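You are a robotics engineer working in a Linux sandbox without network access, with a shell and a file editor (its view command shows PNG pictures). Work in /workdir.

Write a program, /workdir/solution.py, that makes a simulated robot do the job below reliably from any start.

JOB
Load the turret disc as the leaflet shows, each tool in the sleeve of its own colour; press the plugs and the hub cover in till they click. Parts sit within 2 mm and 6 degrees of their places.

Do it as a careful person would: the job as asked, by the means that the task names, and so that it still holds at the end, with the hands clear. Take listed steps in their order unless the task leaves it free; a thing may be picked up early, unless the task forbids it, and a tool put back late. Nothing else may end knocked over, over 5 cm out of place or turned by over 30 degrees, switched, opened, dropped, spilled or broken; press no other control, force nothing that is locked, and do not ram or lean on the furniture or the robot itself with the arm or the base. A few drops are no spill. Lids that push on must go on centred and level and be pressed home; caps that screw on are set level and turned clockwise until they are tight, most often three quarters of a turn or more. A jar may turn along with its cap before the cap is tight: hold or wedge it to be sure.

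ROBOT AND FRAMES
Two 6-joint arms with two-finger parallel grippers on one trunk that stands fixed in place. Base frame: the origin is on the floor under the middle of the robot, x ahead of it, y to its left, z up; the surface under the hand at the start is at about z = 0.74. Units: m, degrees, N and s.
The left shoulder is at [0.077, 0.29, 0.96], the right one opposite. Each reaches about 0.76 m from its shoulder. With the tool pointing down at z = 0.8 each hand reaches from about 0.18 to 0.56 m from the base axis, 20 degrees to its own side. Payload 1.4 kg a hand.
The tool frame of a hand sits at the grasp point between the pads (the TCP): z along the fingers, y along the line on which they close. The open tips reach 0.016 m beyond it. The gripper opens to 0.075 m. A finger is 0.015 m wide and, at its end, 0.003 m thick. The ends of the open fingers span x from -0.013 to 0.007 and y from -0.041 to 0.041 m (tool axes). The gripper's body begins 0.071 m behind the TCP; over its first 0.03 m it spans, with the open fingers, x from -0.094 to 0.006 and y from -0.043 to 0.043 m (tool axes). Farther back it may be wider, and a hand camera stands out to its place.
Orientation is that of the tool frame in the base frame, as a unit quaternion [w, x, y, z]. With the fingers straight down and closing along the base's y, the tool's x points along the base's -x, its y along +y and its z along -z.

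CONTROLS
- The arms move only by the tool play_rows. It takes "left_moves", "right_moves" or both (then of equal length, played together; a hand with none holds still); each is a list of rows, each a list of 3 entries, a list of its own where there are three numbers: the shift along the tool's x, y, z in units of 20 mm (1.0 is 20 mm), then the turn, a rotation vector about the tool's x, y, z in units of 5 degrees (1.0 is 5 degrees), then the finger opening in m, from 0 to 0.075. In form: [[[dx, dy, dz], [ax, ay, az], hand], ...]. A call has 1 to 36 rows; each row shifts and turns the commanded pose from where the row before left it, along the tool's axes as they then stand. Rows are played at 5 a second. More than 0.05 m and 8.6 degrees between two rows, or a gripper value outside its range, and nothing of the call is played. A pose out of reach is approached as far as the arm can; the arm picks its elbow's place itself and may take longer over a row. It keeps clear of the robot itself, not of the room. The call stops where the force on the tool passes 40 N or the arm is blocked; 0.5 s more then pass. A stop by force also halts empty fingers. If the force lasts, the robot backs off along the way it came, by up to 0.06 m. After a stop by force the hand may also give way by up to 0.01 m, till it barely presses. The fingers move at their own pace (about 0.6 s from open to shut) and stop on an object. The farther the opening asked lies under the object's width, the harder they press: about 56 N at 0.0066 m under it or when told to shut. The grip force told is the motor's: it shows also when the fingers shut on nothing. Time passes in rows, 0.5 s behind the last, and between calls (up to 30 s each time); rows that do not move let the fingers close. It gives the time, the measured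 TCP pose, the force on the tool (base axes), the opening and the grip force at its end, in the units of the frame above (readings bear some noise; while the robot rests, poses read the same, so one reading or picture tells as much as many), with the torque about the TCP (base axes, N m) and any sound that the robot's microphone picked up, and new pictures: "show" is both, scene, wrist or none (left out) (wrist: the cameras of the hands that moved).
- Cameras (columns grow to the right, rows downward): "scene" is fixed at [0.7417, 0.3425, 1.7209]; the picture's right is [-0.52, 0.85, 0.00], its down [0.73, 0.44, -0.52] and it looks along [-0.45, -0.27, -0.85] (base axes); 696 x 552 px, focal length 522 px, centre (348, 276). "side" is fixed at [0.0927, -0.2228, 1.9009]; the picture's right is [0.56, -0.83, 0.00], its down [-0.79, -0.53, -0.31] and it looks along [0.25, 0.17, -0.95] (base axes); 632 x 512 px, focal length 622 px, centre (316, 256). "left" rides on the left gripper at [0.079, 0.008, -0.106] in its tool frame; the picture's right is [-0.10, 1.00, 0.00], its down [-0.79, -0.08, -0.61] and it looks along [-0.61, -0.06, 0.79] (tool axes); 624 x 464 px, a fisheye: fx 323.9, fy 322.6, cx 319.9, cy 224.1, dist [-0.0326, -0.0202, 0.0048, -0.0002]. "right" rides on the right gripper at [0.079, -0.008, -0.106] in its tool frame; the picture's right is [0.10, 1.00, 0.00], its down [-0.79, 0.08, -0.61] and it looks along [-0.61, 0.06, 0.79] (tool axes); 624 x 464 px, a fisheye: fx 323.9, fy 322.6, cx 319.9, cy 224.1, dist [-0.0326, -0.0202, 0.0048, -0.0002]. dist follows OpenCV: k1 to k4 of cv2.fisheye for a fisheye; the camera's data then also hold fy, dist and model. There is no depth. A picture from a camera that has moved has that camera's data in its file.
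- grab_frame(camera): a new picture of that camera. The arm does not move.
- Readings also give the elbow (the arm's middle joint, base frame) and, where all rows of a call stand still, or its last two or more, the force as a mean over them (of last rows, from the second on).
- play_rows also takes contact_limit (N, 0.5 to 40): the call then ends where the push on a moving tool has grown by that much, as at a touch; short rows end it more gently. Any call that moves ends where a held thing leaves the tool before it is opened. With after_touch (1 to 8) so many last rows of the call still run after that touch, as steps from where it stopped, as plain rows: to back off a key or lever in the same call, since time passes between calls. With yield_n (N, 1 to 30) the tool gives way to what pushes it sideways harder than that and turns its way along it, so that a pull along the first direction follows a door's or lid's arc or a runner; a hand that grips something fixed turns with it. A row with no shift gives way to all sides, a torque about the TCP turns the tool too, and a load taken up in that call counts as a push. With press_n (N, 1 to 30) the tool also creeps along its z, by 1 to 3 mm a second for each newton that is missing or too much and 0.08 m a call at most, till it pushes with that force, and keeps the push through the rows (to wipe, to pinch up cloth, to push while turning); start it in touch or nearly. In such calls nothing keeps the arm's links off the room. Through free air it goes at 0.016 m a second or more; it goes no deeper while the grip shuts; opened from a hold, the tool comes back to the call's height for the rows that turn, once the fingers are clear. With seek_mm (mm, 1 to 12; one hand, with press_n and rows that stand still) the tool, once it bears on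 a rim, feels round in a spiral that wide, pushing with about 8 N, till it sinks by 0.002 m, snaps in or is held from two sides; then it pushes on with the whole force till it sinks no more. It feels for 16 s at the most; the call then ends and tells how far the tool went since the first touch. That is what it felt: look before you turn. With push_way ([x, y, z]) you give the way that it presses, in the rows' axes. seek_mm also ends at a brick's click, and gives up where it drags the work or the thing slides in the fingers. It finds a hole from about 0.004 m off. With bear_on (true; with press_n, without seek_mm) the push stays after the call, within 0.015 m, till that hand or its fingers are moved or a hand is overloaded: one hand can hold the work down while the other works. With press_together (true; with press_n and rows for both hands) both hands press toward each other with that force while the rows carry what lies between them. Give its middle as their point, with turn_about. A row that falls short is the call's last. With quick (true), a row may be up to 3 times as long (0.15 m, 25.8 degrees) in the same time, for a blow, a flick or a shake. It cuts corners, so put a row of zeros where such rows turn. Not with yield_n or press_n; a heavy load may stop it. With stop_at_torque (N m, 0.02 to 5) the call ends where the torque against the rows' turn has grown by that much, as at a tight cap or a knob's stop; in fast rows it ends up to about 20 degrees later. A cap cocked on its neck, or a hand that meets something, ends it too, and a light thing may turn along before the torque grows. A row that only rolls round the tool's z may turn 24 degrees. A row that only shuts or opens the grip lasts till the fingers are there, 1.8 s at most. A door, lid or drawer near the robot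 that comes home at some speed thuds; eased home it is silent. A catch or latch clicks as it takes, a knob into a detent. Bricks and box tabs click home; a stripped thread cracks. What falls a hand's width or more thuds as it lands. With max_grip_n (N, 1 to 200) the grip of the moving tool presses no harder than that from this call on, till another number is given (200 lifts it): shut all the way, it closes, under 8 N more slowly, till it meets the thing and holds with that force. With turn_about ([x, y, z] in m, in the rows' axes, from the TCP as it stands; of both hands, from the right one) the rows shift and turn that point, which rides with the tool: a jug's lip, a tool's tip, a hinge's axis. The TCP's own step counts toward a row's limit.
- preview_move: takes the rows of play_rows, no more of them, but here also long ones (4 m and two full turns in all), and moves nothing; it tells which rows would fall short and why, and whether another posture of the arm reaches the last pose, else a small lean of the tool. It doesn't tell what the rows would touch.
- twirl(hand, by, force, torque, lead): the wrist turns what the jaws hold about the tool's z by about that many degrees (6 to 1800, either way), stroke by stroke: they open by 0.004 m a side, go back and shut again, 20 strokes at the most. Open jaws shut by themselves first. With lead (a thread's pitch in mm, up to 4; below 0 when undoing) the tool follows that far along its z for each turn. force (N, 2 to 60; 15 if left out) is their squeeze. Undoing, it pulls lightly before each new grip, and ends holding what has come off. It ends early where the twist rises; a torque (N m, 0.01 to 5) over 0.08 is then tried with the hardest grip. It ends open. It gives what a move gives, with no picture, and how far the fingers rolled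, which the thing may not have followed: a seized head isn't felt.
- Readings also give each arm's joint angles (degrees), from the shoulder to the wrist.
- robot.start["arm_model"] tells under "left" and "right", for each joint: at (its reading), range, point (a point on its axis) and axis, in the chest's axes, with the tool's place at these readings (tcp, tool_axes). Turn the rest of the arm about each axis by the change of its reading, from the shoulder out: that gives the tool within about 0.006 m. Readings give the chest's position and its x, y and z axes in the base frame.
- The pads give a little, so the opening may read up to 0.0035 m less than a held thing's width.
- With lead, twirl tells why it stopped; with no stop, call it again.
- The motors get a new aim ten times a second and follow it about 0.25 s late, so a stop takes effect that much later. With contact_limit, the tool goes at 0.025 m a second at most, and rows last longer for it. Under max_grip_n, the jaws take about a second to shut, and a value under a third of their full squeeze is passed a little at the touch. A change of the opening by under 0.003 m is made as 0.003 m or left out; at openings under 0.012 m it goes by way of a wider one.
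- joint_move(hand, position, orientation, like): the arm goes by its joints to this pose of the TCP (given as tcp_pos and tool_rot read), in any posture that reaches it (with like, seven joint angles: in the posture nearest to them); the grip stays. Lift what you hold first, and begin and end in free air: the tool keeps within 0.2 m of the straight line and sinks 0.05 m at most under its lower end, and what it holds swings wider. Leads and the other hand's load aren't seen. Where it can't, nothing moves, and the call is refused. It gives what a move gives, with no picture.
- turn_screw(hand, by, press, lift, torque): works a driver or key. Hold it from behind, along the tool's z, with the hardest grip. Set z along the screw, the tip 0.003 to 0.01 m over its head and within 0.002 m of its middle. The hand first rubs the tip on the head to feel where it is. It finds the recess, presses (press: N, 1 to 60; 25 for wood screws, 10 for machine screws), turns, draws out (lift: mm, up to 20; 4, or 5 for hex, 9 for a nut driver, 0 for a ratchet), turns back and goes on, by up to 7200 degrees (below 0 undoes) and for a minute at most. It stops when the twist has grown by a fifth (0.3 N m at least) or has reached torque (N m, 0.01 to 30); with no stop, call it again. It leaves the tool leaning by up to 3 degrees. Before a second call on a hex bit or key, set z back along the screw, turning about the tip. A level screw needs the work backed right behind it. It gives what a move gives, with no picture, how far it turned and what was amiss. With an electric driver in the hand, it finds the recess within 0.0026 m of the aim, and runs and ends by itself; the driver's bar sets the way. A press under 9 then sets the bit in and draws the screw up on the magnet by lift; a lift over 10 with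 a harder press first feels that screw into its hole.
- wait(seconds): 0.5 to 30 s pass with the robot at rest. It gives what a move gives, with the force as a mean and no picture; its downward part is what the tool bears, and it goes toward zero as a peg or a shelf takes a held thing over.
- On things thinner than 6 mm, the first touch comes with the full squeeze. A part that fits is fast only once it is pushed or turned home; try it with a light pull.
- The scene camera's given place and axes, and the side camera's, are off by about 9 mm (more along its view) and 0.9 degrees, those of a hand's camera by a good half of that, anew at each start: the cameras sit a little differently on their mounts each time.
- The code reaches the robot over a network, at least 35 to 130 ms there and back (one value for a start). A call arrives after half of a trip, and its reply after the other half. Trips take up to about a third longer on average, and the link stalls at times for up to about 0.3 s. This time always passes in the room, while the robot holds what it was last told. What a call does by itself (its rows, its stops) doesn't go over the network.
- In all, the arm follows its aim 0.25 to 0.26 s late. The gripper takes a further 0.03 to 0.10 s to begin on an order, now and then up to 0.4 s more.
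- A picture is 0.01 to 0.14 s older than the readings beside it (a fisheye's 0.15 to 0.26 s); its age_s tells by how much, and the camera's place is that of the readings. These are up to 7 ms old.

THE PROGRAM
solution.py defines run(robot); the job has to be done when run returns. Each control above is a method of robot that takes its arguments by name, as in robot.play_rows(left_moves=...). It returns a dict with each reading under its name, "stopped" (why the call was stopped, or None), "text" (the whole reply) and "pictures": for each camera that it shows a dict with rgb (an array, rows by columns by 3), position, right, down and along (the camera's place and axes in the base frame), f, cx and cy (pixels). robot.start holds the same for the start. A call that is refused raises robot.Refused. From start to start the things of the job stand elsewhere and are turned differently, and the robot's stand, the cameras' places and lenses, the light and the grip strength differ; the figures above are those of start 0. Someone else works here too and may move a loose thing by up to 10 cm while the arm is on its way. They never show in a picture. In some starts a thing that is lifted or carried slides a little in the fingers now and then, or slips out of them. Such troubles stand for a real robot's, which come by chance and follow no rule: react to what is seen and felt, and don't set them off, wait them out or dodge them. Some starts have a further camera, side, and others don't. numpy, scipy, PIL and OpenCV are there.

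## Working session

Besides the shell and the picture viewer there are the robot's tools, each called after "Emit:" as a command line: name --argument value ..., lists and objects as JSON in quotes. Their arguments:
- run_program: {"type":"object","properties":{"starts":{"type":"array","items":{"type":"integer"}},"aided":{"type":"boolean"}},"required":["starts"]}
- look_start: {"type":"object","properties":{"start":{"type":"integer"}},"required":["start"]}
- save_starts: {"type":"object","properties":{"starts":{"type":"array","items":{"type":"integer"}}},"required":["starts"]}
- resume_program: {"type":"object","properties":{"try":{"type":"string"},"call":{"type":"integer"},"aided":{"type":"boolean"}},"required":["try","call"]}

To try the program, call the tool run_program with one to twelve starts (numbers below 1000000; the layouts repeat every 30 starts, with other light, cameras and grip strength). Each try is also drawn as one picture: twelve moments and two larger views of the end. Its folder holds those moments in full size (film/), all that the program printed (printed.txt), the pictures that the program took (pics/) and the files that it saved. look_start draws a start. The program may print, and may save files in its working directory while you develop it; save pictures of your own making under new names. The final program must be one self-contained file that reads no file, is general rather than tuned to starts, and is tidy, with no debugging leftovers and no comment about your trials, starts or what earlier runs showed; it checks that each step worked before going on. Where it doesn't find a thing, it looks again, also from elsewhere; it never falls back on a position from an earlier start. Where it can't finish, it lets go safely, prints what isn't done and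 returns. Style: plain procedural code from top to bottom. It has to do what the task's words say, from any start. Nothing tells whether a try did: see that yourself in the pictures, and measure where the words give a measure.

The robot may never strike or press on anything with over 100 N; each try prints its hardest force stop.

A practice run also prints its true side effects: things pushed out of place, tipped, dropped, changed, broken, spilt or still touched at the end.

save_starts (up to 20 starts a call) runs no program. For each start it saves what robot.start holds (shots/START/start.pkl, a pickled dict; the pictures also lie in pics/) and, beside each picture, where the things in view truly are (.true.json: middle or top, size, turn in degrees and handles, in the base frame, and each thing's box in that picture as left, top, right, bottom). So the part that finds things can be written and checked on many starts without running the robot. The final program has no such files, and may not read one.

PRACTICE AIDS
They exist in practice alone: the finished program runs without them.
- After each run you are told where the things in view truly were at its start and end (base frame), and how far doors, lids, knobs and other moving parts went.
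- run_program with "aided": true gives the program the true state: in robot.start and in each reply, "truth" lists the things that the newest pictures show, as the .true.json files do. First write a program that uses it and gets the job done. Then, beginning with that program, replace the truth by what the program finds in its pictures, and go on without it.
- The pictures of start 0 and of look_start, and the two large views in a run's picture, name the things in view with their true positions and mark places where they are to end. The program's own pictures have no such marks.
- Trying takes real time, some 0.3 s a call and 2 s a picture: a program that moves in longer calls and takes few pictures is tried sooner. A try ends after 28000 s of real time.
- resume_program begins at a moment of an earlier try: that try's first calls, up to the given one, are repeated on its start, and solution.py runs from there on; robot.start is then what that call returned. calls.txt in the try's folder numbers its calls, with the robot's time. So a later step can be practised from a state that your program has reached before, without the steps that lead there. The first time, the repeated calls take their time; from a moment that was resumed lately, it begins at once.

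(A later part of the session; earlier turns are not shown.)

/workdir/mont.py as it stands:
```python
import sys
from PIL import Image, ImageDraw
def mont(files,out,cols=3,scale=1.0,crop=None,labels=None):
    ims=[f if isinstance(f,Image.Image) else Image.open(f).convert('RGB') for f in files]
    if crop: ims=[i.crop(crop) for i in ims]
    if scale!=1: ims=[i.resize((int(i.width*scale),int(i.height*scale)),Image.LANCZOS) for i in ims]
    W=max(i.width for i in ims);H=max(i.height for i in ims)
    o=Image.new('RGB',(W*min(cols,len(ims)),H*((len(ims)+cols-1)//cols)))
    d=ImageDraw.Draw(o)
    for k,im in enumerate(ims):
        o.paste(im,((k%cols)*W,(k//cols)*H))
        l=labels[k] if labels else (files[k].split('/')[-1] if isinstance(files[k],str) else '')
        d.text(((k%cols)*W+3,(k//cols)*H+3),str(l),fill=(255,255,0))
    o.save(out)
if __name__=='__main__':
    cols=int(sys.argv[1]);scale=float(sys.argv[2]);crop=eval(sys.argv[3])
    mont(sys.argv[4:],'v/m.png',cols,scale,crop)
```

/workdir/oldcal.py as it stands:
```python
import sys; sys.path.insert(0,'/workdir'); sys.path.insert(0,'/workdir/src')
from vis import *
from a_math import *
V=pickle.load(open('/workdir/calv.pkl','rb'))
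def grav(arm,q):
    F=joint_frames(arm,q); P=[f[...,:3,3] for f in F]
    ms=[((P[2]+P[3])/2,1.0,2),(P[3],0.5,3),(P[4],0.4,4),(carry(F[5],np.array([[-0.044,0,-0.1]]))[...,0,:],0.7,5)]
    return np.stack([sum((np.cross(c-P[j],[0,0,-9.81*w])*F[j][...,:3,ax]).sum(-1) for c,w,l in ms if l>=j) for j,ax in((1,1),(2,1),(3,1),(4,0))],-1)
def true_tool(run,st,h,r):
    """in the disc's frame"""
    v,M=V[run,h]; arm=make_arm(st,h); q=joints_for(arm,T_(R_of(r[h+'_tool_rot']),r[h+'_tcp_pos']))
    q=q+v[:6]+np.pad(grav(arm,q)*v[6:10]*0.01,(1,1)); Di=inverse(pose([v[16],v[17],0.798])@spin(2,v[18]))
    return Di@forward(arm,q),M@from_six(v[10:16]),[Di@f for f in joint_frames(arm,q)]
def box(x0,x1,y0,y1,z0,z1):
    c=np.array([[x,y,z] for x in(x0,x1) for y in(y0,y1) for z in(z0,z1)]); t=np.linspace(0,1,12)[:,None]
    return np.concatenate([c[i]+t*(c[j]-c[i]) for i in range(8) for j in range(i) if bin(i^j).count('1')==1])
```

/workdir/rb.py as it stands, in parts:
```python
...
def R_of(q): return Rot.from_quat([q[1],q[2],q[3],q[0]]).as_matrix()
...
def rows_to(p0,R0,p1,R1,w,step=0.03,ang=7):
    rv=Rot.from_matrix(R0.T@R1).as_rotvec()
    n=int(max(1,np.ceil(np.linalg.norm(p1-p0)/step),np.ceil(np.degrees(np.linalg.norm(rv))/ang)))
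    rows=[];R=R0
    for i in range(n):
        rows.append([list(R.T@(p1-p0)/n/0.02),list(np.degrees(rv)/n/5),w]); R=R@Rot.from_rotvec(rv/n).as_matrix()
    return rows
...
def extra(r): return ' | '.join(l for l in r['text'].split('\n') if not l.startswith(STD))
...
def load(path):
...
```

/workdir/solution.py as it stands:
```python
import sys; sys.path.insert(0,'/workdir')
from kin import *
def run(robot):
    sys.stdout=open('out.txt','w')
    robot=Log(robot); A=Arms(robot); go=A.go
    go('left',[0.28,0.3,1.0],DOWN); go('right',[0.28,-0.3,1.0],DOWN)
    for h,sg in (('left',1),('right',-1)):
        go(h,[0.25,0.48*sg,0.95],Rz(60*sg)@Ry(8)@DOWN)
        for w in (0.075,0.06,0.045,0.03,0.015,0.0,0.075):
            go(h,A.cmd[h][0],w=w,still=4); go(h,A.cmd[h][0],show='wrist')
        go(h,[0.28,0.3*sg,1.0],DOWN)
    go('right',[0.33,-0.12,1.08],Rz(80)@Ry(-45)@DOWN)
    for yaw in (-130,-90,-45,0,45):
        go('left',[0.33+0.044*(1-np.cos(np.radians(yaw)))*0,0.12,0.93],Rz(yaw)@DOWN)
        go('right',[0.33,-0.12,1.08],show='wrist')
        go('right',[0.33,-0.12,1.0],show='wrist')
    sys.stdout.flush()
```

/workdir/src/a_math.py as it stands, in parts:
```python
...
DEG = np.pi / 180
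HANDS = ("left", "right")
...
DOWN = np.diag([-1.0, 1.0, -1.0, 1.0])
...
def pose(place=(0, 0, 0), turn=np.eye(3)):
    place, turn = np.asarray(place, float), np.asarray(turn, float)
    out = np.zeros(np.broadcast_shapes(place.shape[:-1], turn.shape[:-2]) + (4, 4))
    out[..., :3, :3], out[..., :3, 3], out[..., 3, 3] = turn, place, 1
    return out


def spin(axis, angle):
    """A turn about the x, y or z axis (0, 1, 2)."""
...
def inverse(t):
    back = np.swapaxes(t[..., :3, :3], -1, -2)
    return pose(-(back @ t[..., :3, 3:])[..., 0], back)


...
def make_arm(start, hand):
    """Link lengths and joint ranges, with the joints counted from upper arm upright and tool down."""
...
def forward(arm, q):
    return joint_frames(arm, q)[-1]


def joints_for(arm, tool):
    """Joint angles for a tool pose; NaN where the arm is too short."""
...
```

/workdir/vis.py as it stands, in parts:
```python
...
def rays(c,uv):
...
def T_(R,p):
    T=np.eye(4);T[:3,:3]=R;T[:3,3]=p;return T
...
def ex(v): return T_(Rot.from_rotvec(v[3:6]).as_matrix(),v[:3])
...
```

View /workdir/v/l.png

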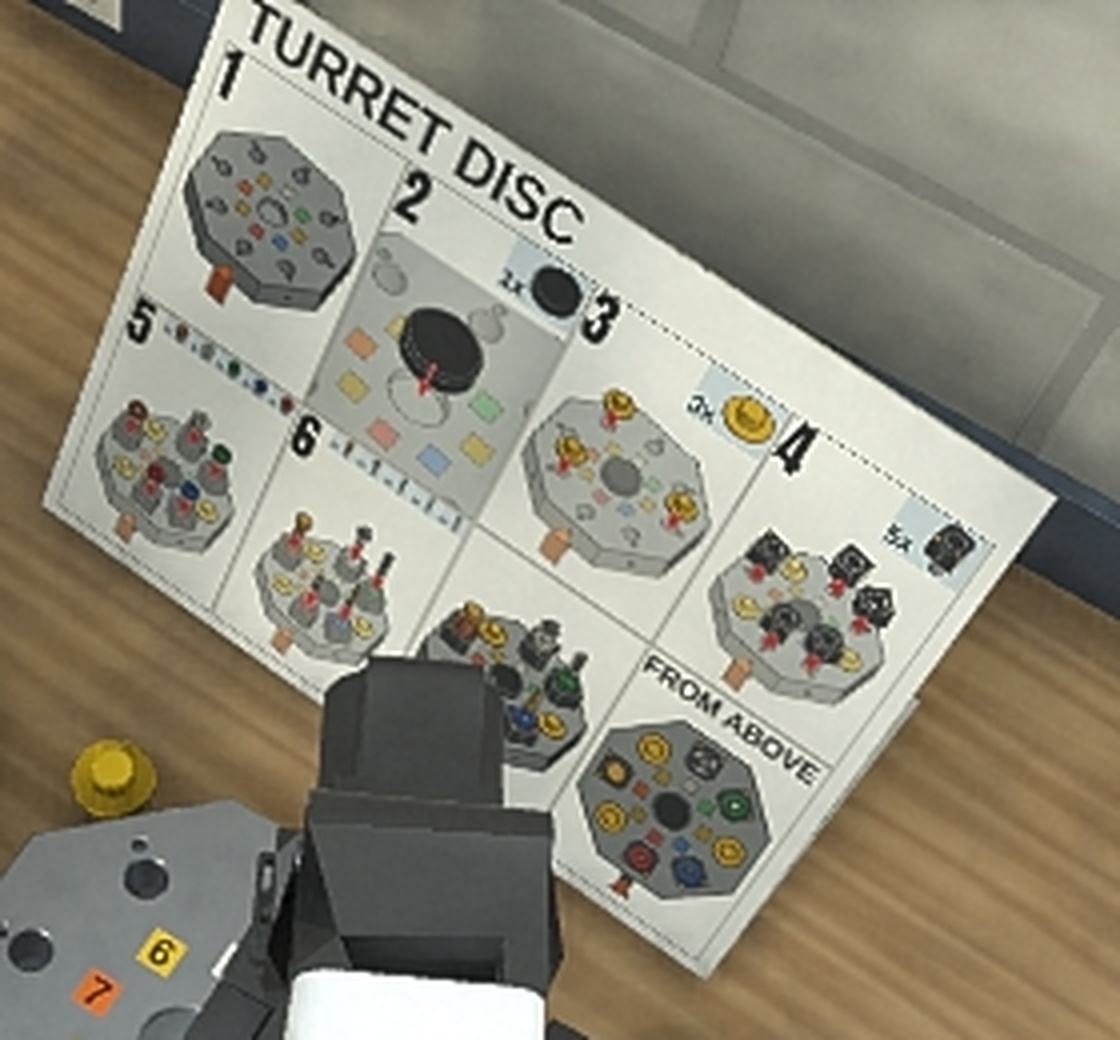

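```bash
cd /workdir && ls runs/005_start0/pics runs/004_start0/pics | head -80; cat runs/005_start0/solution.py; cat runs/007_start3/solution.py
```

```text
runs/004_start0/pics:
000_left.json
000_left.png
000_right.json
000_right.png
000_scene.json
000_scene.png
000_side.json
000_side.png
001_left.json
001_left.png
002_right.json
002_right.png
003_right.json
003_right.png
005_right.json
005_right.png
006_right.json
006_right.png
007_right.json
007_right.png
008_right.json
008_right.png
010_right.json
010_right.png
011_right.json
011_right.png
012_right.json
012_right.png
014_right.json
014_right.png
015_right.json
015_right.png
016_left.json
016_left.png
018_left.json
018_left.png
019_left.json
019_left.png
020_left.json
020_left.png
020_scene.json
020_scene.png

runs/005_start0/pics:
000_left.json
000_left.png
000_right.json
000_right.png
000_scene.json
000_scene.png
000_side.json
000_side.png
074_right.json
074_right.png
import sys; sys.path.insert(0,'/workdir')
from rb import *
def run(robot):
    robot=Log(robot); A=Arms(robot); go=A.go
    go('left',[0.3,0.35,0.98],DOWN)
    p=np.array([0.36,-0.05,0.90])
    go('right',p,DOWN)
    for k in range(3): A.say('right',robot.wait(seconds=1))
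    for k in range(3): go('right',p)
    for ax in range(3):
        for k in list(range(1,7))+list(range(5,-1,-1)):
            d=np.zeros(3); d[ax]=k*0.001; go('right',p+d,still=0)
    print('descents')
    for k in range(3):
        for z in (0.89,0.88,0.87,0.86,0.9): go('right',[p[0],p[1],z],still=0,step=0.005)
    go('right',p,w=0.0); go('right',[0.46,-0.05,0.93],w=0.075)
    r=robot.preview_move(right_moves=[[[-20,0,0],[0,0,0],0.075]]); print(r['text'],r.keys())
    r=robot.grab_frame(camera='right'); print(r['text'],r.keys())
import sys; sys.path.insert(0,'/workdir')
from kin import *
def run(robot):
    robot=Log(robot); A=Arms(robot); go=A.go
    st=robot.start
    td=[t for t in st['truth'] if t['name']=='twist drill'][0]['centre']
    D=np.array([td[0]-0.06,td[1]+0.246,0.785])
    rng=np.random.default_rng(1)
    park={'left':[0.2,0.5,1.0],'right':[0.2,-0.5,1.0]}
    for h in park: go(h,park[h],DOWN)
    for h in ('right','left'):
        m=model(st,h); base=m['pt'][0]; sg=1 if h=='left' else -1
        n=0
        while n<45:
            p=np.array([rng.uniform(0.15,D[0]+0.08),rng.uniform(-0.12,0.3)*sg+D[1],rng.uniform(0.87,1.0)])
            az=np.degrees(np.arctan2(*(p-base)[1::-1]))
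            R=Rz(az+rng.uniform(-90,90))@Ry(-rng.uniform(-10,40))@Rx(rng.normal()*4)@DOWN
            cam=p+R@[0.079,0,-0.106]
            d=R.T@(D-cam); d/=np.linalg.norm(d)
            if cam[2]<0.93 or d@[-0.42,0,0.907]<0.93 or (p+R@[-0.094,0,-0.1])[0]>D[0]+0.16 or cam[0]<0.12: continue
            p0,R0=A.cmd[h]; rv=Rot.from_matrix(R0.T@R).as_rotvec(); q=None; ok=True
            for t in np.linspace(0,1,8):
                q=ik(m,p0+t*(p-p0),R0@Rot.from_rotvec(rv*t).as_matrix(),q)
                if margin(m,q)<3: ok=False;break
            if not ok: continue
            r=go(h,p,R,show='wrist'); n+=1
            if extra(r): A.cmd[h]=(np.array(r[h+'_tcp_pos']),R_of(r[h+'_tool_rot']))
            if n%9==0:
                for d in ([0,0.01,0],[0,0,0],[0,-0.01,0],[0,0,0],[0,0,0.01],[0,0,0]): go(h,p+d,R,show='wrist')
        go(h,[0.25,0.3*sg,0.98],DOWN); go(h,park[h],DOWN)
```

```bash
cd /workdir && python3 - <<'E'
import sys; sys.path.insert(0,'/workdir')
from oldcal import *
for k,(v,M) in V.items(): print(k,np.round(v[:6]/DEG,2),v[6:10],v[10:16],v[16:])
# friction model in joint space
for run in ('006_start0','007_start1','007_start3'):
    L=load('runs/'+run); st=L[0][2]
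    for h in HANDS:
        arm=make_arm(st,h); T=T_(R_of(st[h+'_tool_rot']),st[h+'_tcp_pos']); qp=joints_for(arm,T); rows=[]
        for n,kw,r in L[1:]:
            if h+'_moves' not in kw: continue
            qs=[joints_for(arm,T)]
            for d,a,w in kw[h+'_moves']:
                T=T@ex(np.r_[np.array(d)*0.02,np.radians(a)*5]); qs.append(joints_for(arm,T))
            Tr=T_(R_of(r[h+'_tool_rot']),r[h+'_tcp_pos'])
            if extra(r): T=Tr; rows.append(None); break
            rows.append((np.array(qs),joints_for(arm,Tr)))
        rows=[x for x in rows if x]
        out=[]
        for j in range(6):
            best=None
            for dl in np.radians([0.05,0.1,0.15,0.2,0.3,0.4,0.5,0.7,1,1.4,2]):
                s=0;S=[];E=[];G=[]
                for qs,qr in rows:
                    for d in np.diff(qs[:,j]): s=np.clip(s+d/dl,-1,1)
                    S.append(s);E.append(qr[j]-qs[-1,j]);G.append(grav(arm,qr)[np.clip(j-1,0,3)])
                A=np.c_[S,np.ones(len(S)),G]; c=np.linalg.lstsq(A,E,rcond=None)[0]; e=np.std(E-A@c)
                if best is None or e<best[0]: best=(e,dl,c,np.std(E))
            out.append('%.2f>%.2f w%.2f a%.2f'%(best[3]/DEG,best[0]/DEG,best[1]/DEG,best[2][0]/DEG))
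        print(run,h,len(rows),' | '.join(out))
E
```

```text
('006_start0', 'right') [ 0.    0.03  0.42 -1.46 -1.61  1.94] [ 0.0415 -0.0625  0.7692  1.1412] [ 0.0004 -0.0015  0.0008  0.0013 -0.0031 -0.0042] [ 0.3856 -0.0551 -0.0086 -0.0018  0.0001 -0.     -0.0001 -0.0006 -0.0004]
('006_start0', 'left') [-0.   -0.06  1.14 -1.6   1.72  3.37] [ 0.0374 -0.2632  0.7807  1.4782] [-0.0038 -0.0013 -0.0084 -0.0156 -0.0005 -0.0005] [ 0.3884 -0.0486  0.0091 -0.002  -0.0002 -0.0004 -0.0004 -0.0002  0.0004]
('007_start1', 'right') [-0.    0.61  0.61  0.29  0.77 -3.2 ] [ 0.0199 -0.2094  0.9426  1.3926] [ 0.0029  0.005  -0.0064  0.0013 -0.0089 -0.0043] [ 0.426   0.0566  0.0017 -0.0021  0.0002  0.      0.0001 -0.0006 -0.0001]
('007_start1', 'left') [ 0.    0.12  0.49  0.75  0.92 -2.28] [ 0.0674 -0.1519  0.7782  0.6841] [ 0.0009  0.0048 -0.0033 -0.0107  0.0152  0.0091] [ 0.4264  0.0539  0.0035 -0.002  -0.0004  0.      0.0001 -0.0003 -0.0001]
('007_start3', 'right') [ 0.    0.19  0.93 -2.4   0.66 -2.27] [ 0.0326 -0.2588  0.3923  0.1153] [ 0.0013 -0.0022  0.003  -0.0053  0.0008  0.0012] [ 0.4875 -0.045   0.0029 -0.0019 -0.      0.0002  0.0003 -0.0002  0.0001]
('007_start3', 'left') [-0.    0.44  0.61  2.91  1.17 -4.86] [ 0.0229 -0.2346  1.2422  2.5246] [-0.0039 -0.0031  0.0142 -0.0012  0.0029  0.0077] [ 0.4684 -0.045   0.0033 -0.0019 -0.      0.0009  0.0008 -0.0009 -0.    ]
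006_start0 left 78 0.21>0.16 w0.40 a-0.13 | 0.34>0.24 w0.40 a-0.27 | 0.43>0.37 w0.40 a-0.23 | 0.34>0.30 w0.40 a-0.12 | 0.21>0.16 w1.40 a-0.18 | 0.25>0.19 w2.00 a-0.20
006_start0 right 78 0.18>0.15 w0.05 a-0.09 | 0.30>0.22 w0.40 a-0.22 | 0.37>0.30 w0.30 a-0.22 | 0.28>0.24 w0.10 a-0.17 | 0.26>0.22 w0.05 a-0.12 | 0.25>0.18 w0.50 a-0.18
007_start1 left 62 0.16>0.11 w0.50 a-0.11 | 0.37>0.33 w0.05 a-0.17 | 0.35>0.32 w0.05 a-0.14 | 0.28>0.24 w0.20 a-0.13 | 0.20>0.16 w0.20 a-0.13 | 0.31>0.25 w0.05 a-0.14
007_start1 right 78 0.19>0.15 w0.10 a-0.12 | 0.37>0.30 w0.30 a-0.25 | 0.44>0.41 w0.20 a-0.12 | 0.33>0.30 w0.05 a-0.09 | 0.26>0.21 w0.05 a-0.14 | 0.26>0.20 w0.40 a-0.17
007_start3 left 78 0.22>0.16 w0.05 a-0.09 | 0.40>0.28 w0.20 a-0.30 | 0.50>0.46 w2.00 a-0.23 | 0.51>0.44 w1.40 a-0.31 | 0.24>0.17 w0.40 a-0.17 | 0.28>0.23 w0.05 a-0.15
007_start3 right 78 0.22>0.17 w0.05 a-0.14 | 0.36>0.25 w0.30 a-0.22 | 0.46>0.38 w0.40 a-0.27 | 0.31>0.26 w0.70 a-0.21 | 0.29>0.19 w0.20 a-0.22 | 0.27>0.21 w2.00 a-0.18
```

```bash
cd /workdir && cat > exp.py <<'E'
from oldcal import *
class X:
    """experiment driver for start 0 with the stored calibration; world = disc frame shifted to D0"""
    D0=pose([0.387,-0.051,0.798])
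    def __init__(s,robot,run='006_start0'):
        sys.stdout=open('out.txt','w',buffering=1)
        s.r=Log(robot); s.st=load('/workdir/runs/'+run)[0][2] if 0 else pickle.load(open('/workdir/shots/0/start.pkl','rb')); s.run=run; s.last=robot.start
        s.arm={h:make_arm(s.st,h) for h in HANDS}; s.w={h:min(0.075,s.last[h+'_width']) for h in HANDS}
        s.aim={h:s.read(h) for h in HANDS}
    def read(s,h,r=None): r=r or s.last; return T_(R_of(r[h+'_tool_rot']),r[h+'_tcp_pos'])
    def true(s,h,r=None): return s.D0@true_tool(s.run,s.st,h,r or s.last)[0]
    def cam(s,h,r=None): t=true_tool(s.run,s.st,h,r or s.last); return s.D0@t[0]@t[1]
    def cmd_for(s,h,T):
        v,M=V[s.run,h]; arm=s.arm[h]; q=joints_for(arm,pose([v[16],v[17],0.798])@spin(2,v[18])@inverse(s.D0)@T)
        q=q-v[:6]-np.pad(grav(arm,q)*v[6:10]*0.01,(1,1))
        if np.isnan(q).any() or (q<arm['limits'][:,0]).any() or (q>arm['limits'][:,1]).any(): print('LIMIT',q/DEG)
        return forward(arm,q)
    def play(s,h,C,w=None,step=0.03,still=0,tag='',**kw):
        w=s.w[h] if w is None else w; A=s.aim[h]
        rows=rows_to(A[:3,3],A[:3,:3],C[:3,3],C[:3,:3],w,step)+[[[0,0,0],[0,0,0],w]]*still
        s.last=r=s.r.play_rows(**{h+'_moves':rows},**kw); s.w[h]=w; s.aim[h]=C
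        if r['stopped'] or 'out of reach' in r['text'] or 'press_n' in kw: s.aim[h]=s.read(h)
        s.say(h,tag); return r
    def go(s,h,T,fine=0,**kw):
        C=s.cmd_for(h,T); show=kw.pop('show',None)
        if show and not fine: kw['show']=show; kw.setdefault('still',2)
        r=s.play(h,C,**kw)
        for k in range(fine):
            r=s.play(h,s.aim[h]@inverse(s.read(h))@C,still=1,**({'show':show} if show and k==fine-1 else {}))
        return r
    def by(s,h,d,**kw): return s.play(h,pose(d)@s.aim[h],**kw)
    def grip(s,h,w,**kw): return s.play(h,s.aim[h],w=w,**kw)
    def say(s,h,tag=''):
        r=s.last; T=s.true(h)
        print(s.r.n,tag,h[0],np.round(T[:3,3]*1000,1),'F',r[h+'_force'],'w',r[h+'_width'],r[h+'_gripper_force'],'t',r['time'],extra(r)[:260])
def TT(p,yaw=0,lean=0): return pose(p)@spin(2,yaw*DEG)@spin(1,-lean*DEG)@DOWN
E
cat > solution.py <<'E'
import sys; sys.path.insert(0,'/workdir')
from exp import *
def run(robot):
    x=X(robot); go=x.go
    go('left',TT([0.28,0.3,1.0])); go('right',TT([0.28,-0.3,1.0]),show='both')
    # leaflet close-ups
    for y in (-0.2,-0.1,0.0):
        go('right',TT([0.52,y,0.93],0,25),show='wrist')
    go('right',TT([0.55,-0.1,0.99],0,35),show='wrist')
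    go('right',TT([0.3,-0.3,0.98]))
    for p,yaw in (([0.3,-0.15,0.88],0),([0.3,-0.3,0.88],0),([0.36,-0.42,0.9],0),([0.25,-0.25,0.88],80)):
        go('right',TT(p,yaw),show='wrist')
    go('right',TT([0.28,-0.3,1.0]))
    for p,yaw in (([0.3,0.15,0.88],0),([0.35,0.25,0.88],0),([0.25,0.15,0.88],-80),([0.25,0.25,0.88],-80)):
        go('left',TT(p,yaw),show='wrist')
E
```

```text
(no output)
```

Emit:
run_program --starts '[0]'

```text
start 0: the program crashed; ended at 9 s after 4 calls; force stops 0; side effects: none; picture: runs/009_start0/film.png
truly, at the start (base frame, m): tool holder middle [0.206, 0.378, 0.775], turned 22.0 degrees; red reducing sleeve middle [0.309, -0.335, 0.758], turned 128.0 degrees; spotting drill middle [0.44, -0.458, 0.786], turned -90.0 degrees; tool holder middle [0.303, 0.087, 0.775], turned -164.0 degrees; blue reducing sleeve middle [0.501, -0.256, 0.758], turned -49.0 degrees; twist drill middle [0.44, -0.296, 0.798], turned -90.0 degrees; tool holder middle [0.222, 0.148, 0.775], turned 26.0 degrees; green reducing sleeve middle [0.443, -0.5, 0.758], turned -2.0 degrees; reamer middle [0.44, -0.404, 0.794], turned -90.0 degrees; tool holder middle [0.239, 0.28, 0.775], turned -114.0 degrees; white reducing sleeve middle [0.214, -0.251, 0.758], turned -145.0 degrees; countersink middle [0.529, -0.085, 0.782], turned -177.0 degrees; tool holder middle [0.525, 0.227, 0.775], turned 104.0 degrees; orange reducing sleeve middle [0.322, -0.452, 0.758], turned 24.0 degrees; bar stop middle [0.416, -0.183, 0.778], turned 165.0 degrees; blanking plug middle [0.208, -0.139, 0.753], turned 153.0 degrees
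truly, at the end (base frame, m): tool holder middle [0.206, 0.378, 0.775], turned 22.0 degrees; red reducing sleeve middle [0.309, -0.335, 0.758], turned 128.0 degrees; spotting drill middle [0.44, -0.458, 0.786], turned -90.0 degrees; tool holder middle [0.303, 0.087, 0.775], turned -164.0 degrees; blue reducing sleeve middle [0.501, -0.256, 0.758], turned -49.0 degrees; twist drill middle [0.44, -0.296, 0.798], turned -90.0 degrees; tool holder middle [0.222, 0.148, 0.775], turned 26.0 degrees; green reducing sleeve middle [0.443, -0.5, 0.758], turned -2.0 degrees; reamer middle [0.44, -0.404, 0.794], turned -90.0 degrees; tool holder middle [0.239, 0.28, 0.775], turned -114.0 degrees; white reducing sleeve middle [0.214, -0.251, 0.758], turned -145.0 degrees; countersink middle [0.529, -0.085, 0.782], turned -177.0 degrees; tool holder middle [0.525, 0.227, 0.775], turned 104.0 degrees; orange reducing sleeve middle [0.322, -0.452, 0.758], turned 24.0 degrees; bar stop middle [0.416, -0.183, 0.778], turned 165.0 degrees; blanking plug middle [0.208, -0.139, 0.753], turned 153.0 degrees
  r = _umath_linalg.det(a, signature=signature)
Traceback (most recent call last):
  File "solution.py", line 8, in run
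    go('right',TT([0.52,y,0.93],0,25),show='wrist')
    ~~^^^^^^^^^^^^^^^^^^^^^^^^^^^^^^^^^^^^^^^^^^^^^
  File "/workdir/exp.py", line 27, in go
    r=s.play(h,C,**kw)
  File "/workdir/exp.py", line 20, in play
    rows=rows_to(A[:3,3],A[:3,:3],C[:3,3],C[:3,:3],w,step)+[[[0,0,0],[0,0,0],w]]*still
         ~~~~~~~^^^^^^^^^^^^^^^^^^^^^^^^^^^^^^^^^^^^^^^^^^
  File "/workdir/rb.py", line 10, in rows_to
    rv=Rot.from_matrix(R0.T@R1).as_rotvec()
       ~~~~~~~~~~~~~~~^^^^^^^^^
  File "scipy/spatial/transform/_rotation.pyx", line 1159, in scipy.spatial.transform._rotation.Rotation.from_matrix
numpy.linalg.LinAlgError: SVD did not converge
```

```bash
cd /workdir && cat runs/009_start0/out.txt; python3 - <<'E'
import sys; sys.path.insert(0,'/workdir')
from exp import *
st=pickle.load(open('/workdir/shots/0/start.pkl','rb'))
arm=make_arm(st,'right'); print(arm)
for p,l in (([0.52,-0.2,0.93],25),([0.52,0,0.93],25),([0.52,0,0.93],35),([0.5,-0.05,0.93],35),([0.5,-0.1,0.99],35)):
    print(joints_for(arm,TT(p,20,l))/DEG)
E
```

```text
1  l [281.7 299.  997.6] F [-0.2, -1.5, -0.7] w 0.075 0.0 t 1.8 
2  r [ 280.7 -299.4 1000.6] F [2.0, 0.6, -0.3] w 0.075 0.0 t 3.9 
3  r [ 519.  -199.7  931.8] F [-1.4, -1.2, -0.2] w 0.075 0.1 t 6.7 
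4  r [519.7 -99.7 931.3] F [-2.7, -2.0, 0.1] w 0.075 0.1 t 8.5 
LIMIT [ 34.5503      nan      nan      nan      nan -34.3783]
{'hand': 'right', 'base': array([ 0.06  , -0.3001,  0.96  ]), 'links': array([[ 0.0199,  0.    ,  0.    ],
       [ 0.    , -0.    ,  0.2641],
       [ 0.245 ,  0.    ,  0.0599],
       [-0.0001, -0.    , -0.074 ],
       [-0.044 , -0.    , -0.1663]]), 'limits': array([[-2.5831,  3.0194],
       [-1.5359,  2.0595],
       [-1.5359,  1.4835],
       [-3.1067, -0.0349],
       [-1.5359,  1.5359],
       [-2.0595,  2.0595]])}
[ 11.7453  31.5421 -13.5862 -42.7281   3.4787   7.4905]
[ 33.8812  59.6256 -62.7551 -21.2262  -5.8192 -12.6243]
[ 34.6905  42.3667 -28.0885 -48.3887  -8.3638 -12.1205]
[ 30.8831  30.9711  -9.4909 -55.9931  -6.217   -8.9502]
[ 25.0774  24.6151 -13.6228 -45.8865  -2.9097  -4.1628]
```

```bash
cd /workdir && sed -i "s/go('right',TT(\[0.52,y,0.93\],0,25),show='wrist')/go('right',TT([0.53,y,0.9],5,38),show='wrist')/; s/TT(\[0.55,-0.1,0.99\],0,35)/TT([0.53,-0.1,0.97],0,38)/" solution.py && cat solution.py | head -12
```

```text
import sys; sys.path.insert(0,'/workdir')
from exp import *
def run(robot):
    x=X(robot); go=x.go
    go('left',TT([0.28,0.3,1.0])); go('right',TT([0.28,-0.3,1.0]),show='both')
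    # leaflet close-ups
    for y in (-0.2,-0.1,0.0):
        go('right',TT([0.53,y,0.9],5,38),show='wrist')
    go('right',TT([0.53,-0.1,0.97],0,38),show='wrist')
    go('right',TT([0.3,-0.3,0.98]))
    for p,yaw in (([0.3,-0.15,0.88],0),([0.3,-0.3,0.88],0),([0.36,-0.42,0.9],0),([0.25,-0.25,0.88],80)):
        go('right',TT(p,yaw),show='wrist')
```

Emit:
run_program --starts '[0]'

```text
start 0: the program ran to its end; ended at 38 s after 16 calls; force stops 0; side effects: none; picture: runs/010_start0/film.png
truly, at the start (base frame, m): tool holder middle [0.206, 0.378, 0.775], turned 22.0 degrees; red reducing sleeve middle [0.309, -0.335, 0.758], turned 128.0 degrees; spotting drill middle [0.44, -0.458, 0.786], turned -90.0 degrees; tool holder middle [0.303, 0.087, 0.775], turned -164.0 degrees; blue reducing sleeve middle [0.501, -0.256, 0.758], turned -49.0 degrees; twist drill middle [0.44, -0.296, 0.798], turned -90.0 degrees; tool holder middle [0.222, 0.148, 0.775], turned 26.0 degrees; green reducing sleeve middle [0.443, -0.5, 0.758], turned -2.0 degrees; reamer middle [0.44, -0.404, 0.794], turned -90.0 degrees; tool holder middle [0.239, 0.28, 0.775], turned -114.0 degrees; white reducing sleeve middle [0.214, -0.251, 0.758], turned -145.0 degrees; countersink middle [0.529, -0.085, 0.782], turned -177.0 degrees; tool holder middle [0.525, 0.227, 0.775], turned 104.0 degrees; orange reducing sleeve middle [0.322, -0.452, 0.758], turned 24.0 degrees; bar stop middle [0.416, -0.183, 0.778], turned 165.0 degrees; blanking plug middle [0.208, -0.139, 0.753], turned 153.0 degrees
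truly, at the end (base frame, m): tool holder middle [0.206, 0.378, 0.775], turned 22.0 degrees; red reducing sleeve middle [0.309, -0.335, 0.758], turned 128.0 degrees; spotting drill middle [0.44, -0.458, 0.786], turned -90.0 degrees; tool holder middle [0.303, 0.087, 0.775], turned -164.0 degrees; blue reducing sleeve middle [0.501, -0.256, 0.758], turned -49.0 degrees; twist drill middle [0.44, -0.296, 0.798], turned -90.0 degrees; tool holder middle [0.222, 0.148, 0.775], turned 26.0 degrees; green reducing sleeve middle [0.443, -0.5, 0.758], turned -2.0 degrees; reamer middle [0.44, -0.404, 0.794], turned -90.0 degrees; tool holder middle [0.239, 0.28, 0.775], turned -114.0 degrees; white reducing sleeve middle [0.214, -0.251, 0.758], turned -145.0 degrees; countersink middle [0.529, -0.085, 0.782], turned -177.0 degrees; tool holder middle [0.525, 0.227, 0.775], turned 104.0 degrees; orange reducing sleeve middle [0.322, -0.452, 0.758], turned 24.0 degrees; bar stop middle [0.416, -0.183, 0.778], turned 165.0 degrees; blanking plug middle [0.208, -0.139, 0.753], turned 153.0 degrees
```

```bash
cd /workdir && ls runs/010_start0/pics/*.png; python3 - <<'E'
from mont import *
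import glob
fs=sorted(glob.glob('runs/010_start0/pics/*_right.png'))[2:6]
mont([Image.open(f).convert('RGB').rotate(180) for f in fs],'v/m.png',2,1.4,labels=fs)
E
```

```text
runs/010_start0/pics/000_left.png
runs/010_start0/pics/000_right.png
runs/010_start0/pics/000_scene.png
runs/010_start0/pics/000_side.png
runs/010_start0/pics/002_right.png
runs/010_start0/pics/002_scene.png
runs/010_start0/pics/003_right.png
runs/010_start0/pics/004_right.png
runs/010_start0/pics/005_right.png
runs/010_start0/pics/007_right.png
runs/010_start0/pics/009_right.png
runs/010_start0/pics/011_right.png
runs/010_start0/pics/012_right.png
runs/010_start0/pics/013_right.png
runs/010_start0/pics/016_left.png
runs/010_start0/pics/018_left.png
runs/010_start0/pics/019_left.png
runs/010_start0/pics/021_left.png
```

View /workdir/v/m.png

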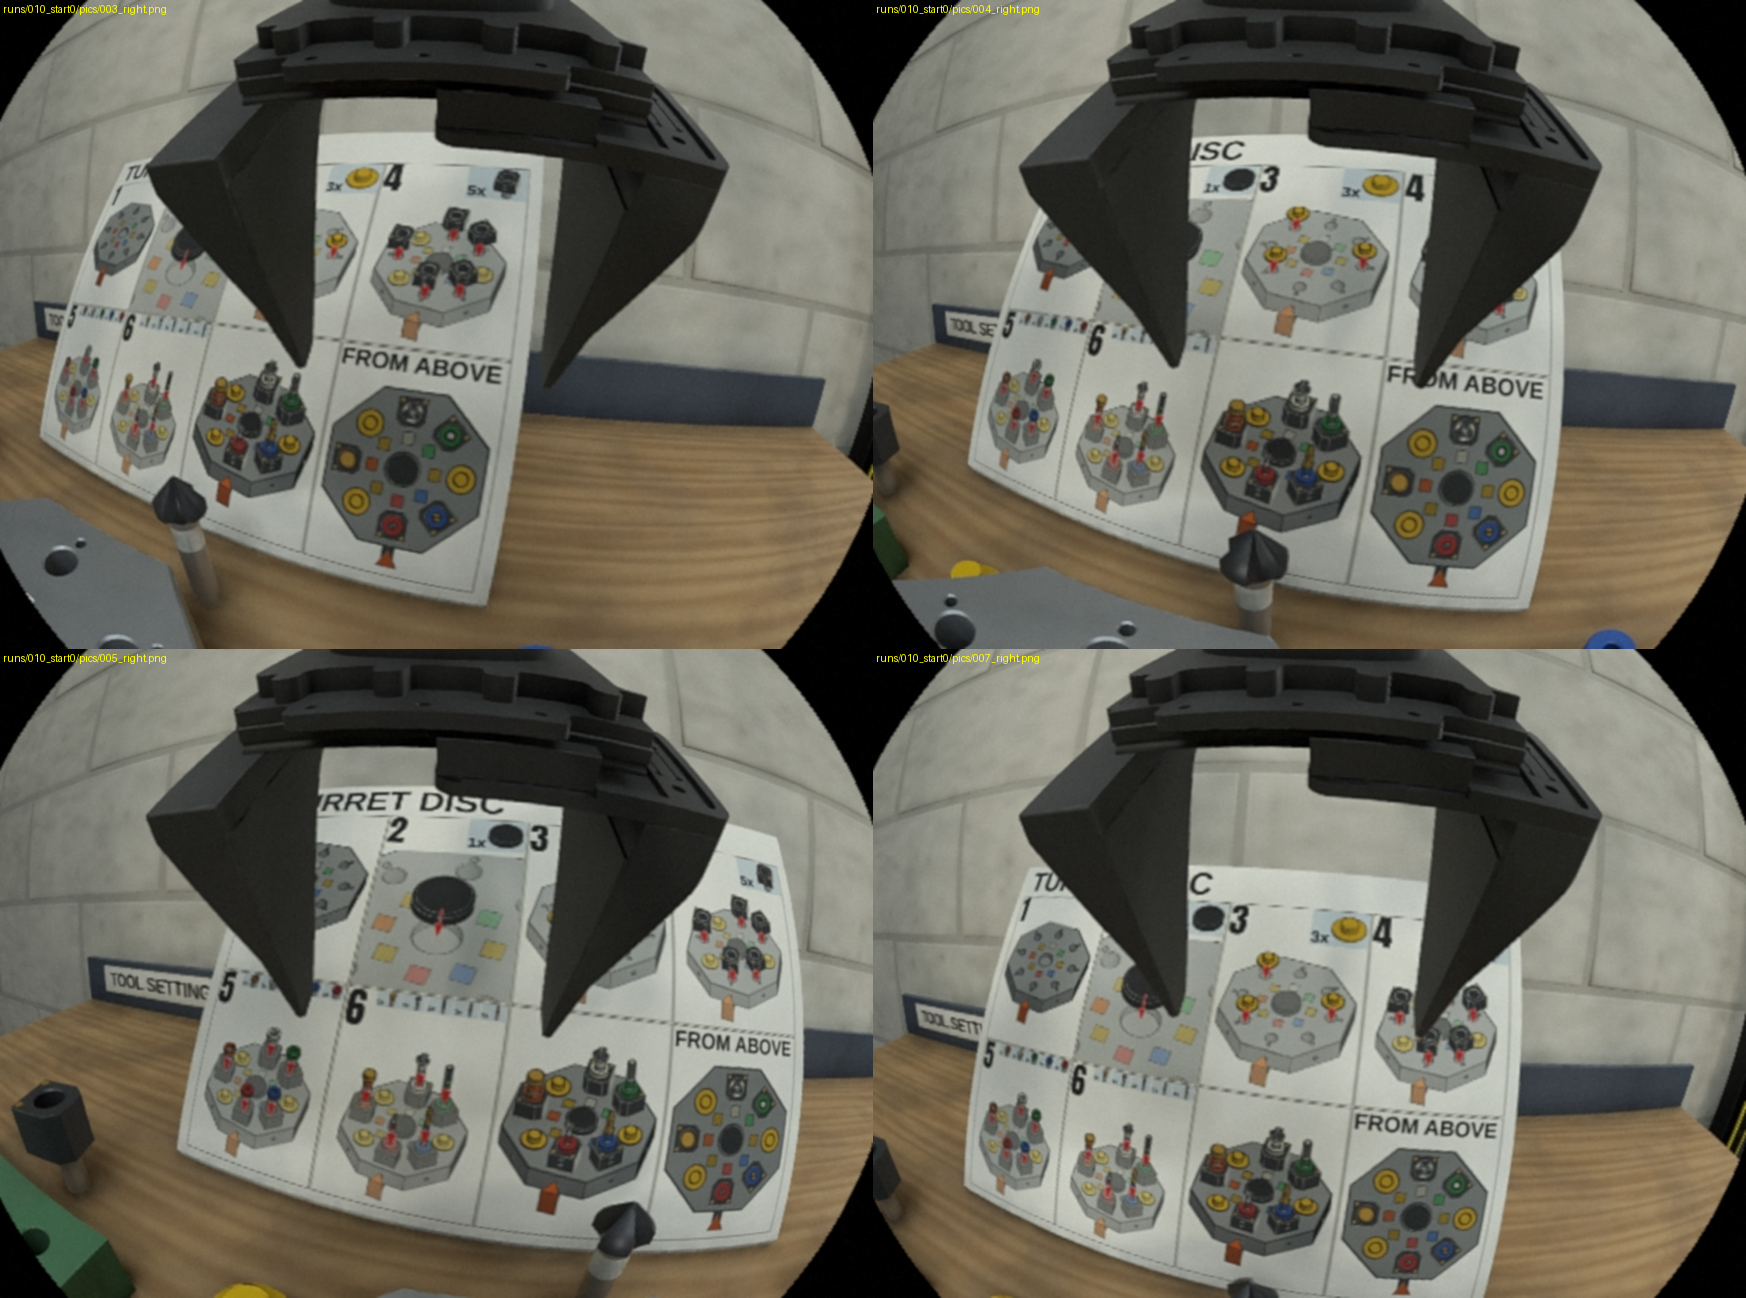

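```bash
cd /workdir && python3 - <<'E'
from mont import *
import glob
fs=sorted(glob.glob('runs/010_start0/pics/*_right.png'))[6:]+sorted(glob.glob('runs/010_start0/pics/*_left.png'))[1:]
mont([Image.open(f).convert('RGB').rotate(180) for f in fs],'v/m.png',3,1.0,labels=fs)
E
```

```text
(no output)
```

View /workdir/v/m.png

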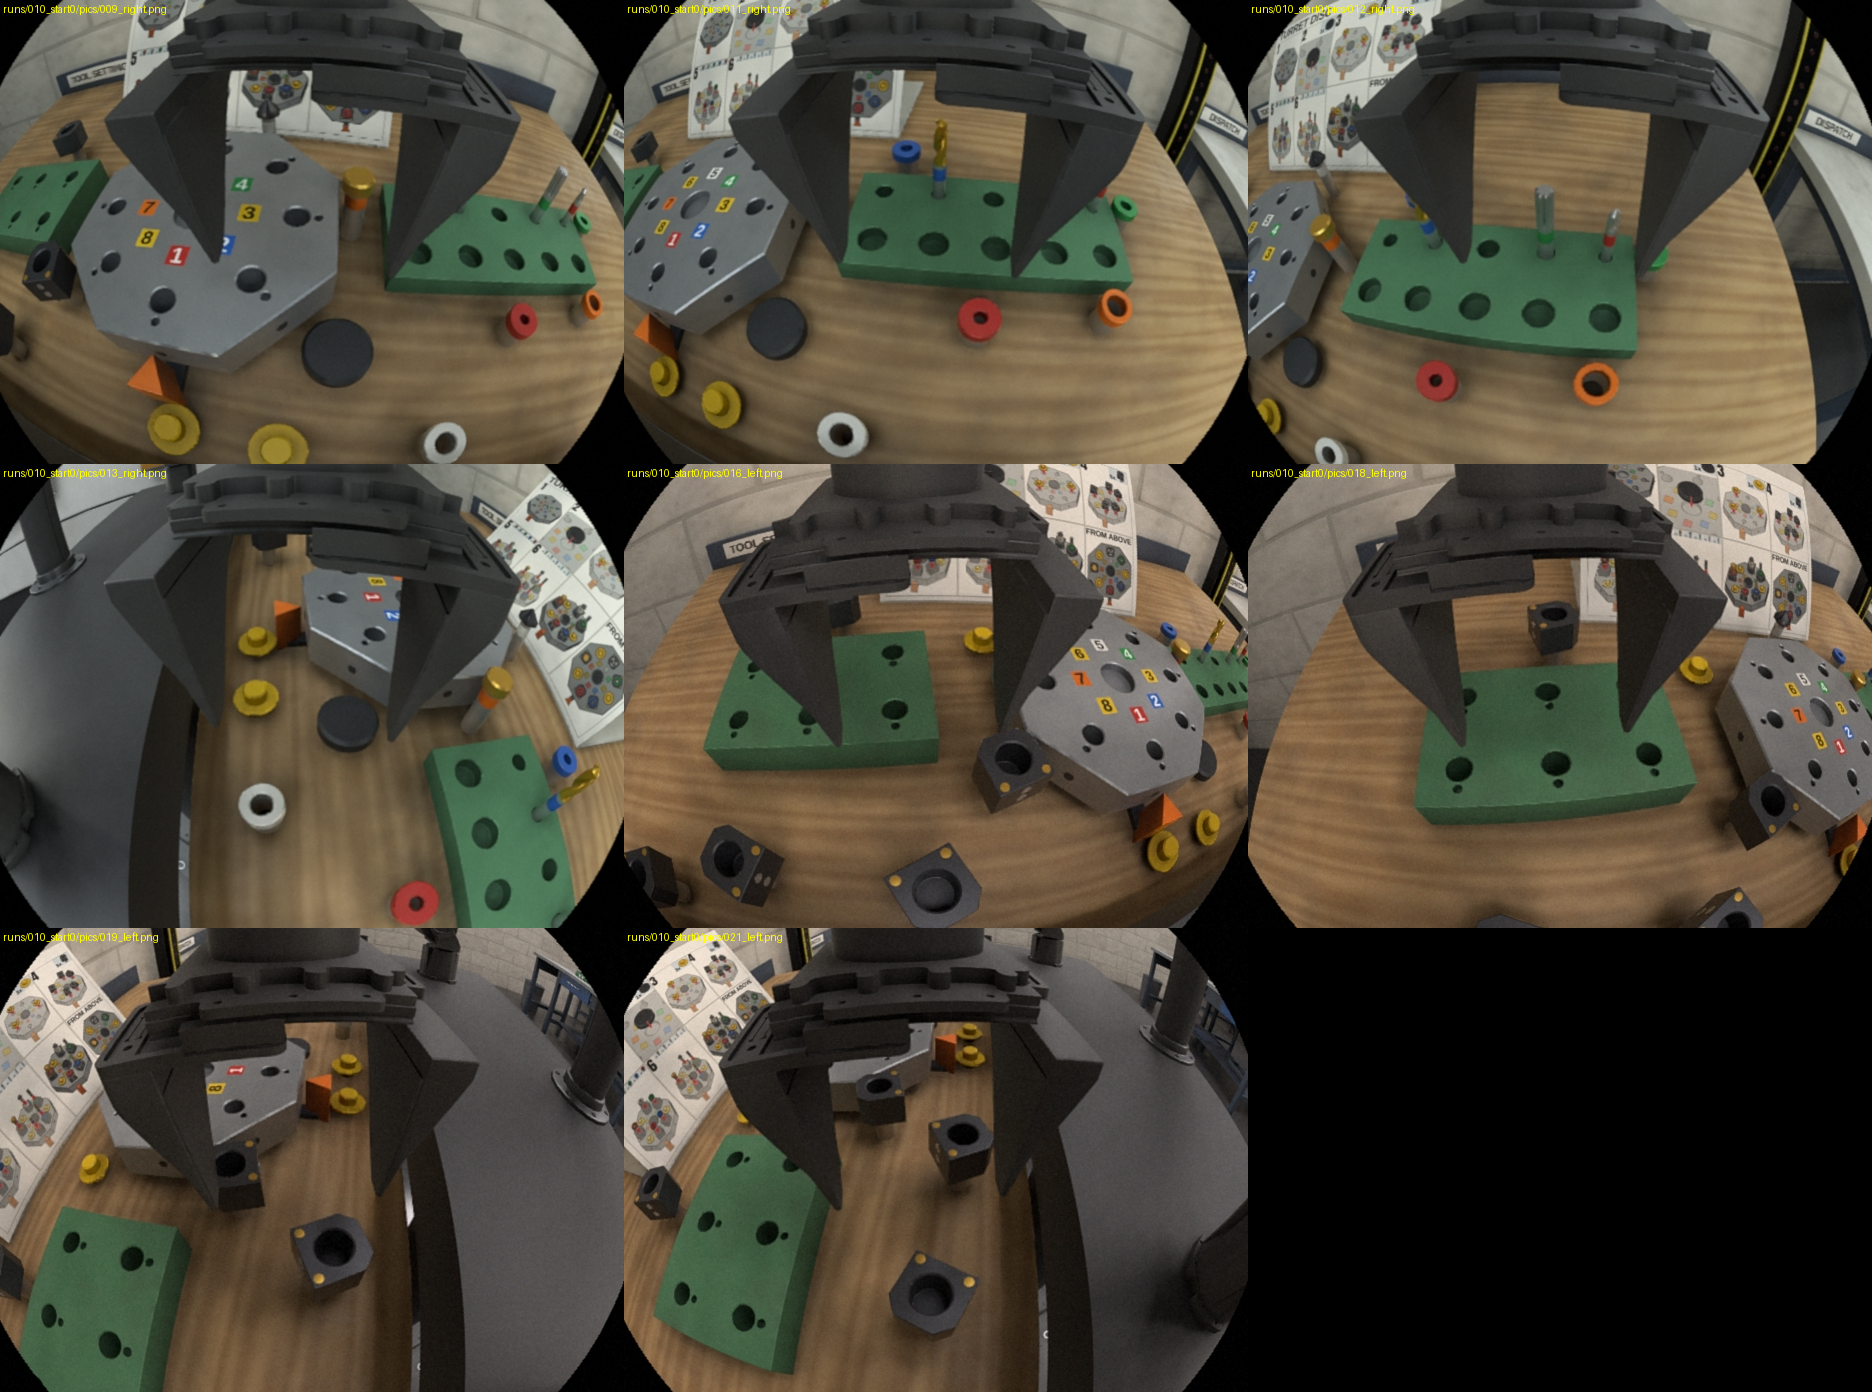

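```bash
cd /workdir && cat >> exp.py <<'E'
ST0=pickle.load(open('/workdir/shots/0/start.pkl','rb'))
def cam0(h,r): t=true_tool('006_start0',ST0,h,r); return X.D0@t[0]@t[1]
def tool0(h,r): return X.D0@true_tool('006_start0',ST0,h,r)[0]
def shots(run):
    return [(i,h,r,r['pictures'][h]) for i,(n,kw,r) in enumerate(load('/workdir/runs/'+run)) for h in HANDS if h in r['pictures'] and h+'_tcp_pos' in r]
def drop(c,T,uv,z):
    d=rays(c,np.array(uv,float))@T[:3,:3].T; return T[:3,3]+d*((z-T[2,3])/d[...,2])[...,None]
def tri(obs):
    A=0;b=0
    for c,T,uv in obs:
        d=T[:3,:3]@rays(c,np.array(uv,float)); P=np.eye(3)-np.outer(d,d); A=A+P; b=b+P@T[:3,3]
    return np.linalg.solve(A,b)
E
python3 - <<'E'
from exp import *
S=shots('010_start0'); print([(i,h) for i,h,r,c in S])
S={i:(c,cam0(h,r)) for i,h,r,c in S}
f=lambda u,v,k:(623-(u-624*(k%3)),463-(v-464*(k//3)))
print('cover',tri([(*S[8],f(337,353,0)),(*S[9],f(775,328,1)),(*S[11],f(348,721,3))]))
print('plugA',tri([(*S[8],f(169,428,0)),(*S[9],f(660,373,1)),(*S[11],f(256,635,3))]))
print('plugB',tri([(*S[8],f(276,452,0)),(*S[9],f(716,403,1)),(*S[11],f(255,690,3))]))
print('white',tri([(*S[8],f(445,443,0)),(*S[9],f(842,435,1)),(*S[11],f(262,804,3))]))
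print('red',tri([(*S[8],f(523,321,0)),(*S[9],f(980,318,1)),(*S[10],f(1436,381,2)),(*S[11],f(416,903,3))]))
print('plugC',tri([(*S[13],f(984,633,4)),(*S[14],f(1699,663,5)),(*S[15],f(90,1163,6))]))
print('holder',tri([(*S[13],f(1013,760,4)),(*S[14],f(1773,803,5)),(*S[15],f(230,1165,6)),(*S[16],f(879,1086,7))]))
E
```

```text
[(0, 'left'), (0, 'right'), (2, 'right'), (3, 'right'), (4, 'right'), (5, 'right'), (6, 'right'), (8, 'right'), (9, 'right'), (10, 'right'), (11, 'right'), (13, 'left'), (14, 'left'), (15, 'left'), (16, 'left')]
cover [ 0.2944 -0.1756  0.7528]
plugA [ 0.2147 -0.0632  0.76  ]
plugB [ 0.2141 -0.1405  0.7597]
white [ 0.2208 -0.2532  0.7723]
red [ 0.3161 -0.3374  0.7705]
plugC [0.5    0.0583 0.7536]
holder [0.3071 0.0873 0.8041]
```

```bash
cd /workdir && sed -i 's/D0=pose(\[0.387,-0.051,0.798\])/D0=pose([0.381,-0.050,0.803])/' exp.py && cat > solution.py <<'E'
import sys; sys.path.insert(0,'/workdir')
from exp import *
def run(robot):
    x=X(robot); go=x.go
    go('left',TT([0.28,0.3,1.0])); go('right',TT([0.28,-0.3,1.0]))
    Vw=np.array([0.28,0.11,0.90]); u=np.array([0.5,-0.866,0])
    go('left',TT(Vw+[0,0,0.03],-60,55)); go('left',TT(Vw,-60,55))
    def show(h,tag):
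        go(h,TT(Vw+0.16*u+[0,0,0.04],-55),tag=tag)
        go(h,TT(Vw+0.13*u+[0,0,0.02],-55),show='wrist'); x.grip('left',0.075,show='wrist')
        go(h,TT(Vw+0.13*u+[0,0,0.085],-55)); go(h,TT(Vw+0.07*u+[0,0,0.085],-55)); x.grip('left',0.075,show='wrist')
        go(h,TT(Vw+0.16*u+[0,0,0.07],-30))
    h='right'
    for tag,p,yaw,lean,w,lift in (('cover',[0.2884,-0.1746,0.760],-40,0,0.07,0.15),('plug',[0.208,-0.139,0.774],0,0,0.04,0.15),('white',[0.214,-0.251,0.778],0,0,0.055,0.15),
                      ('red',[0.309,-0.335,0.778],0,0,0.055,0.15),('orange',[0.322,-0.452,0.778],-20,0,0.055,0.15),
                      ('bar',[0.416,-0.183,0.815],10,0,0.05,0.13),('twist',[0.44,-0.296,0.83],0,0,0.04,0.11),('reamer',[0.44,-0.404,0.83],-10,0,0.04,0.11),('spot',[0.44,-0.458,0.82],-20,0,0.04,0.11)):
        p=np.array(p)
        go(h,TT(p+[0,0,lift],yaw,lean),w=w); go(h,TT(p+[0,0,0.04],yaw,lean),show='wrist',fine=1)
        go(h,TT(p,yaw,lean),contact_limit=10,fine=1,tag='at '+tag); keep=x.aim[h]
        x.grip(h,0.0,show='wrist',tag='shut',max_grip_n=30)
        go(h,TT(p+[0,0,0.04],yaw,lean),step=0.01); go(h,TT(p+[0,0,lift],yaw,lean))
        show(h,tag)
        go(h,TT(p+[0,0,lift],yaw,lean)); go(h,TT(p+[0,0,0.04],yaw,lean),fine=1)
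        go(h,TT(p+[0,0,-0.008],yaw,lean),contact_limit=4,tag='down')
        x.grip(h,w); go(h,TT(p+[0,0,lift],yaw,lean),step=0.015)
E
```

```text
(no output)
```

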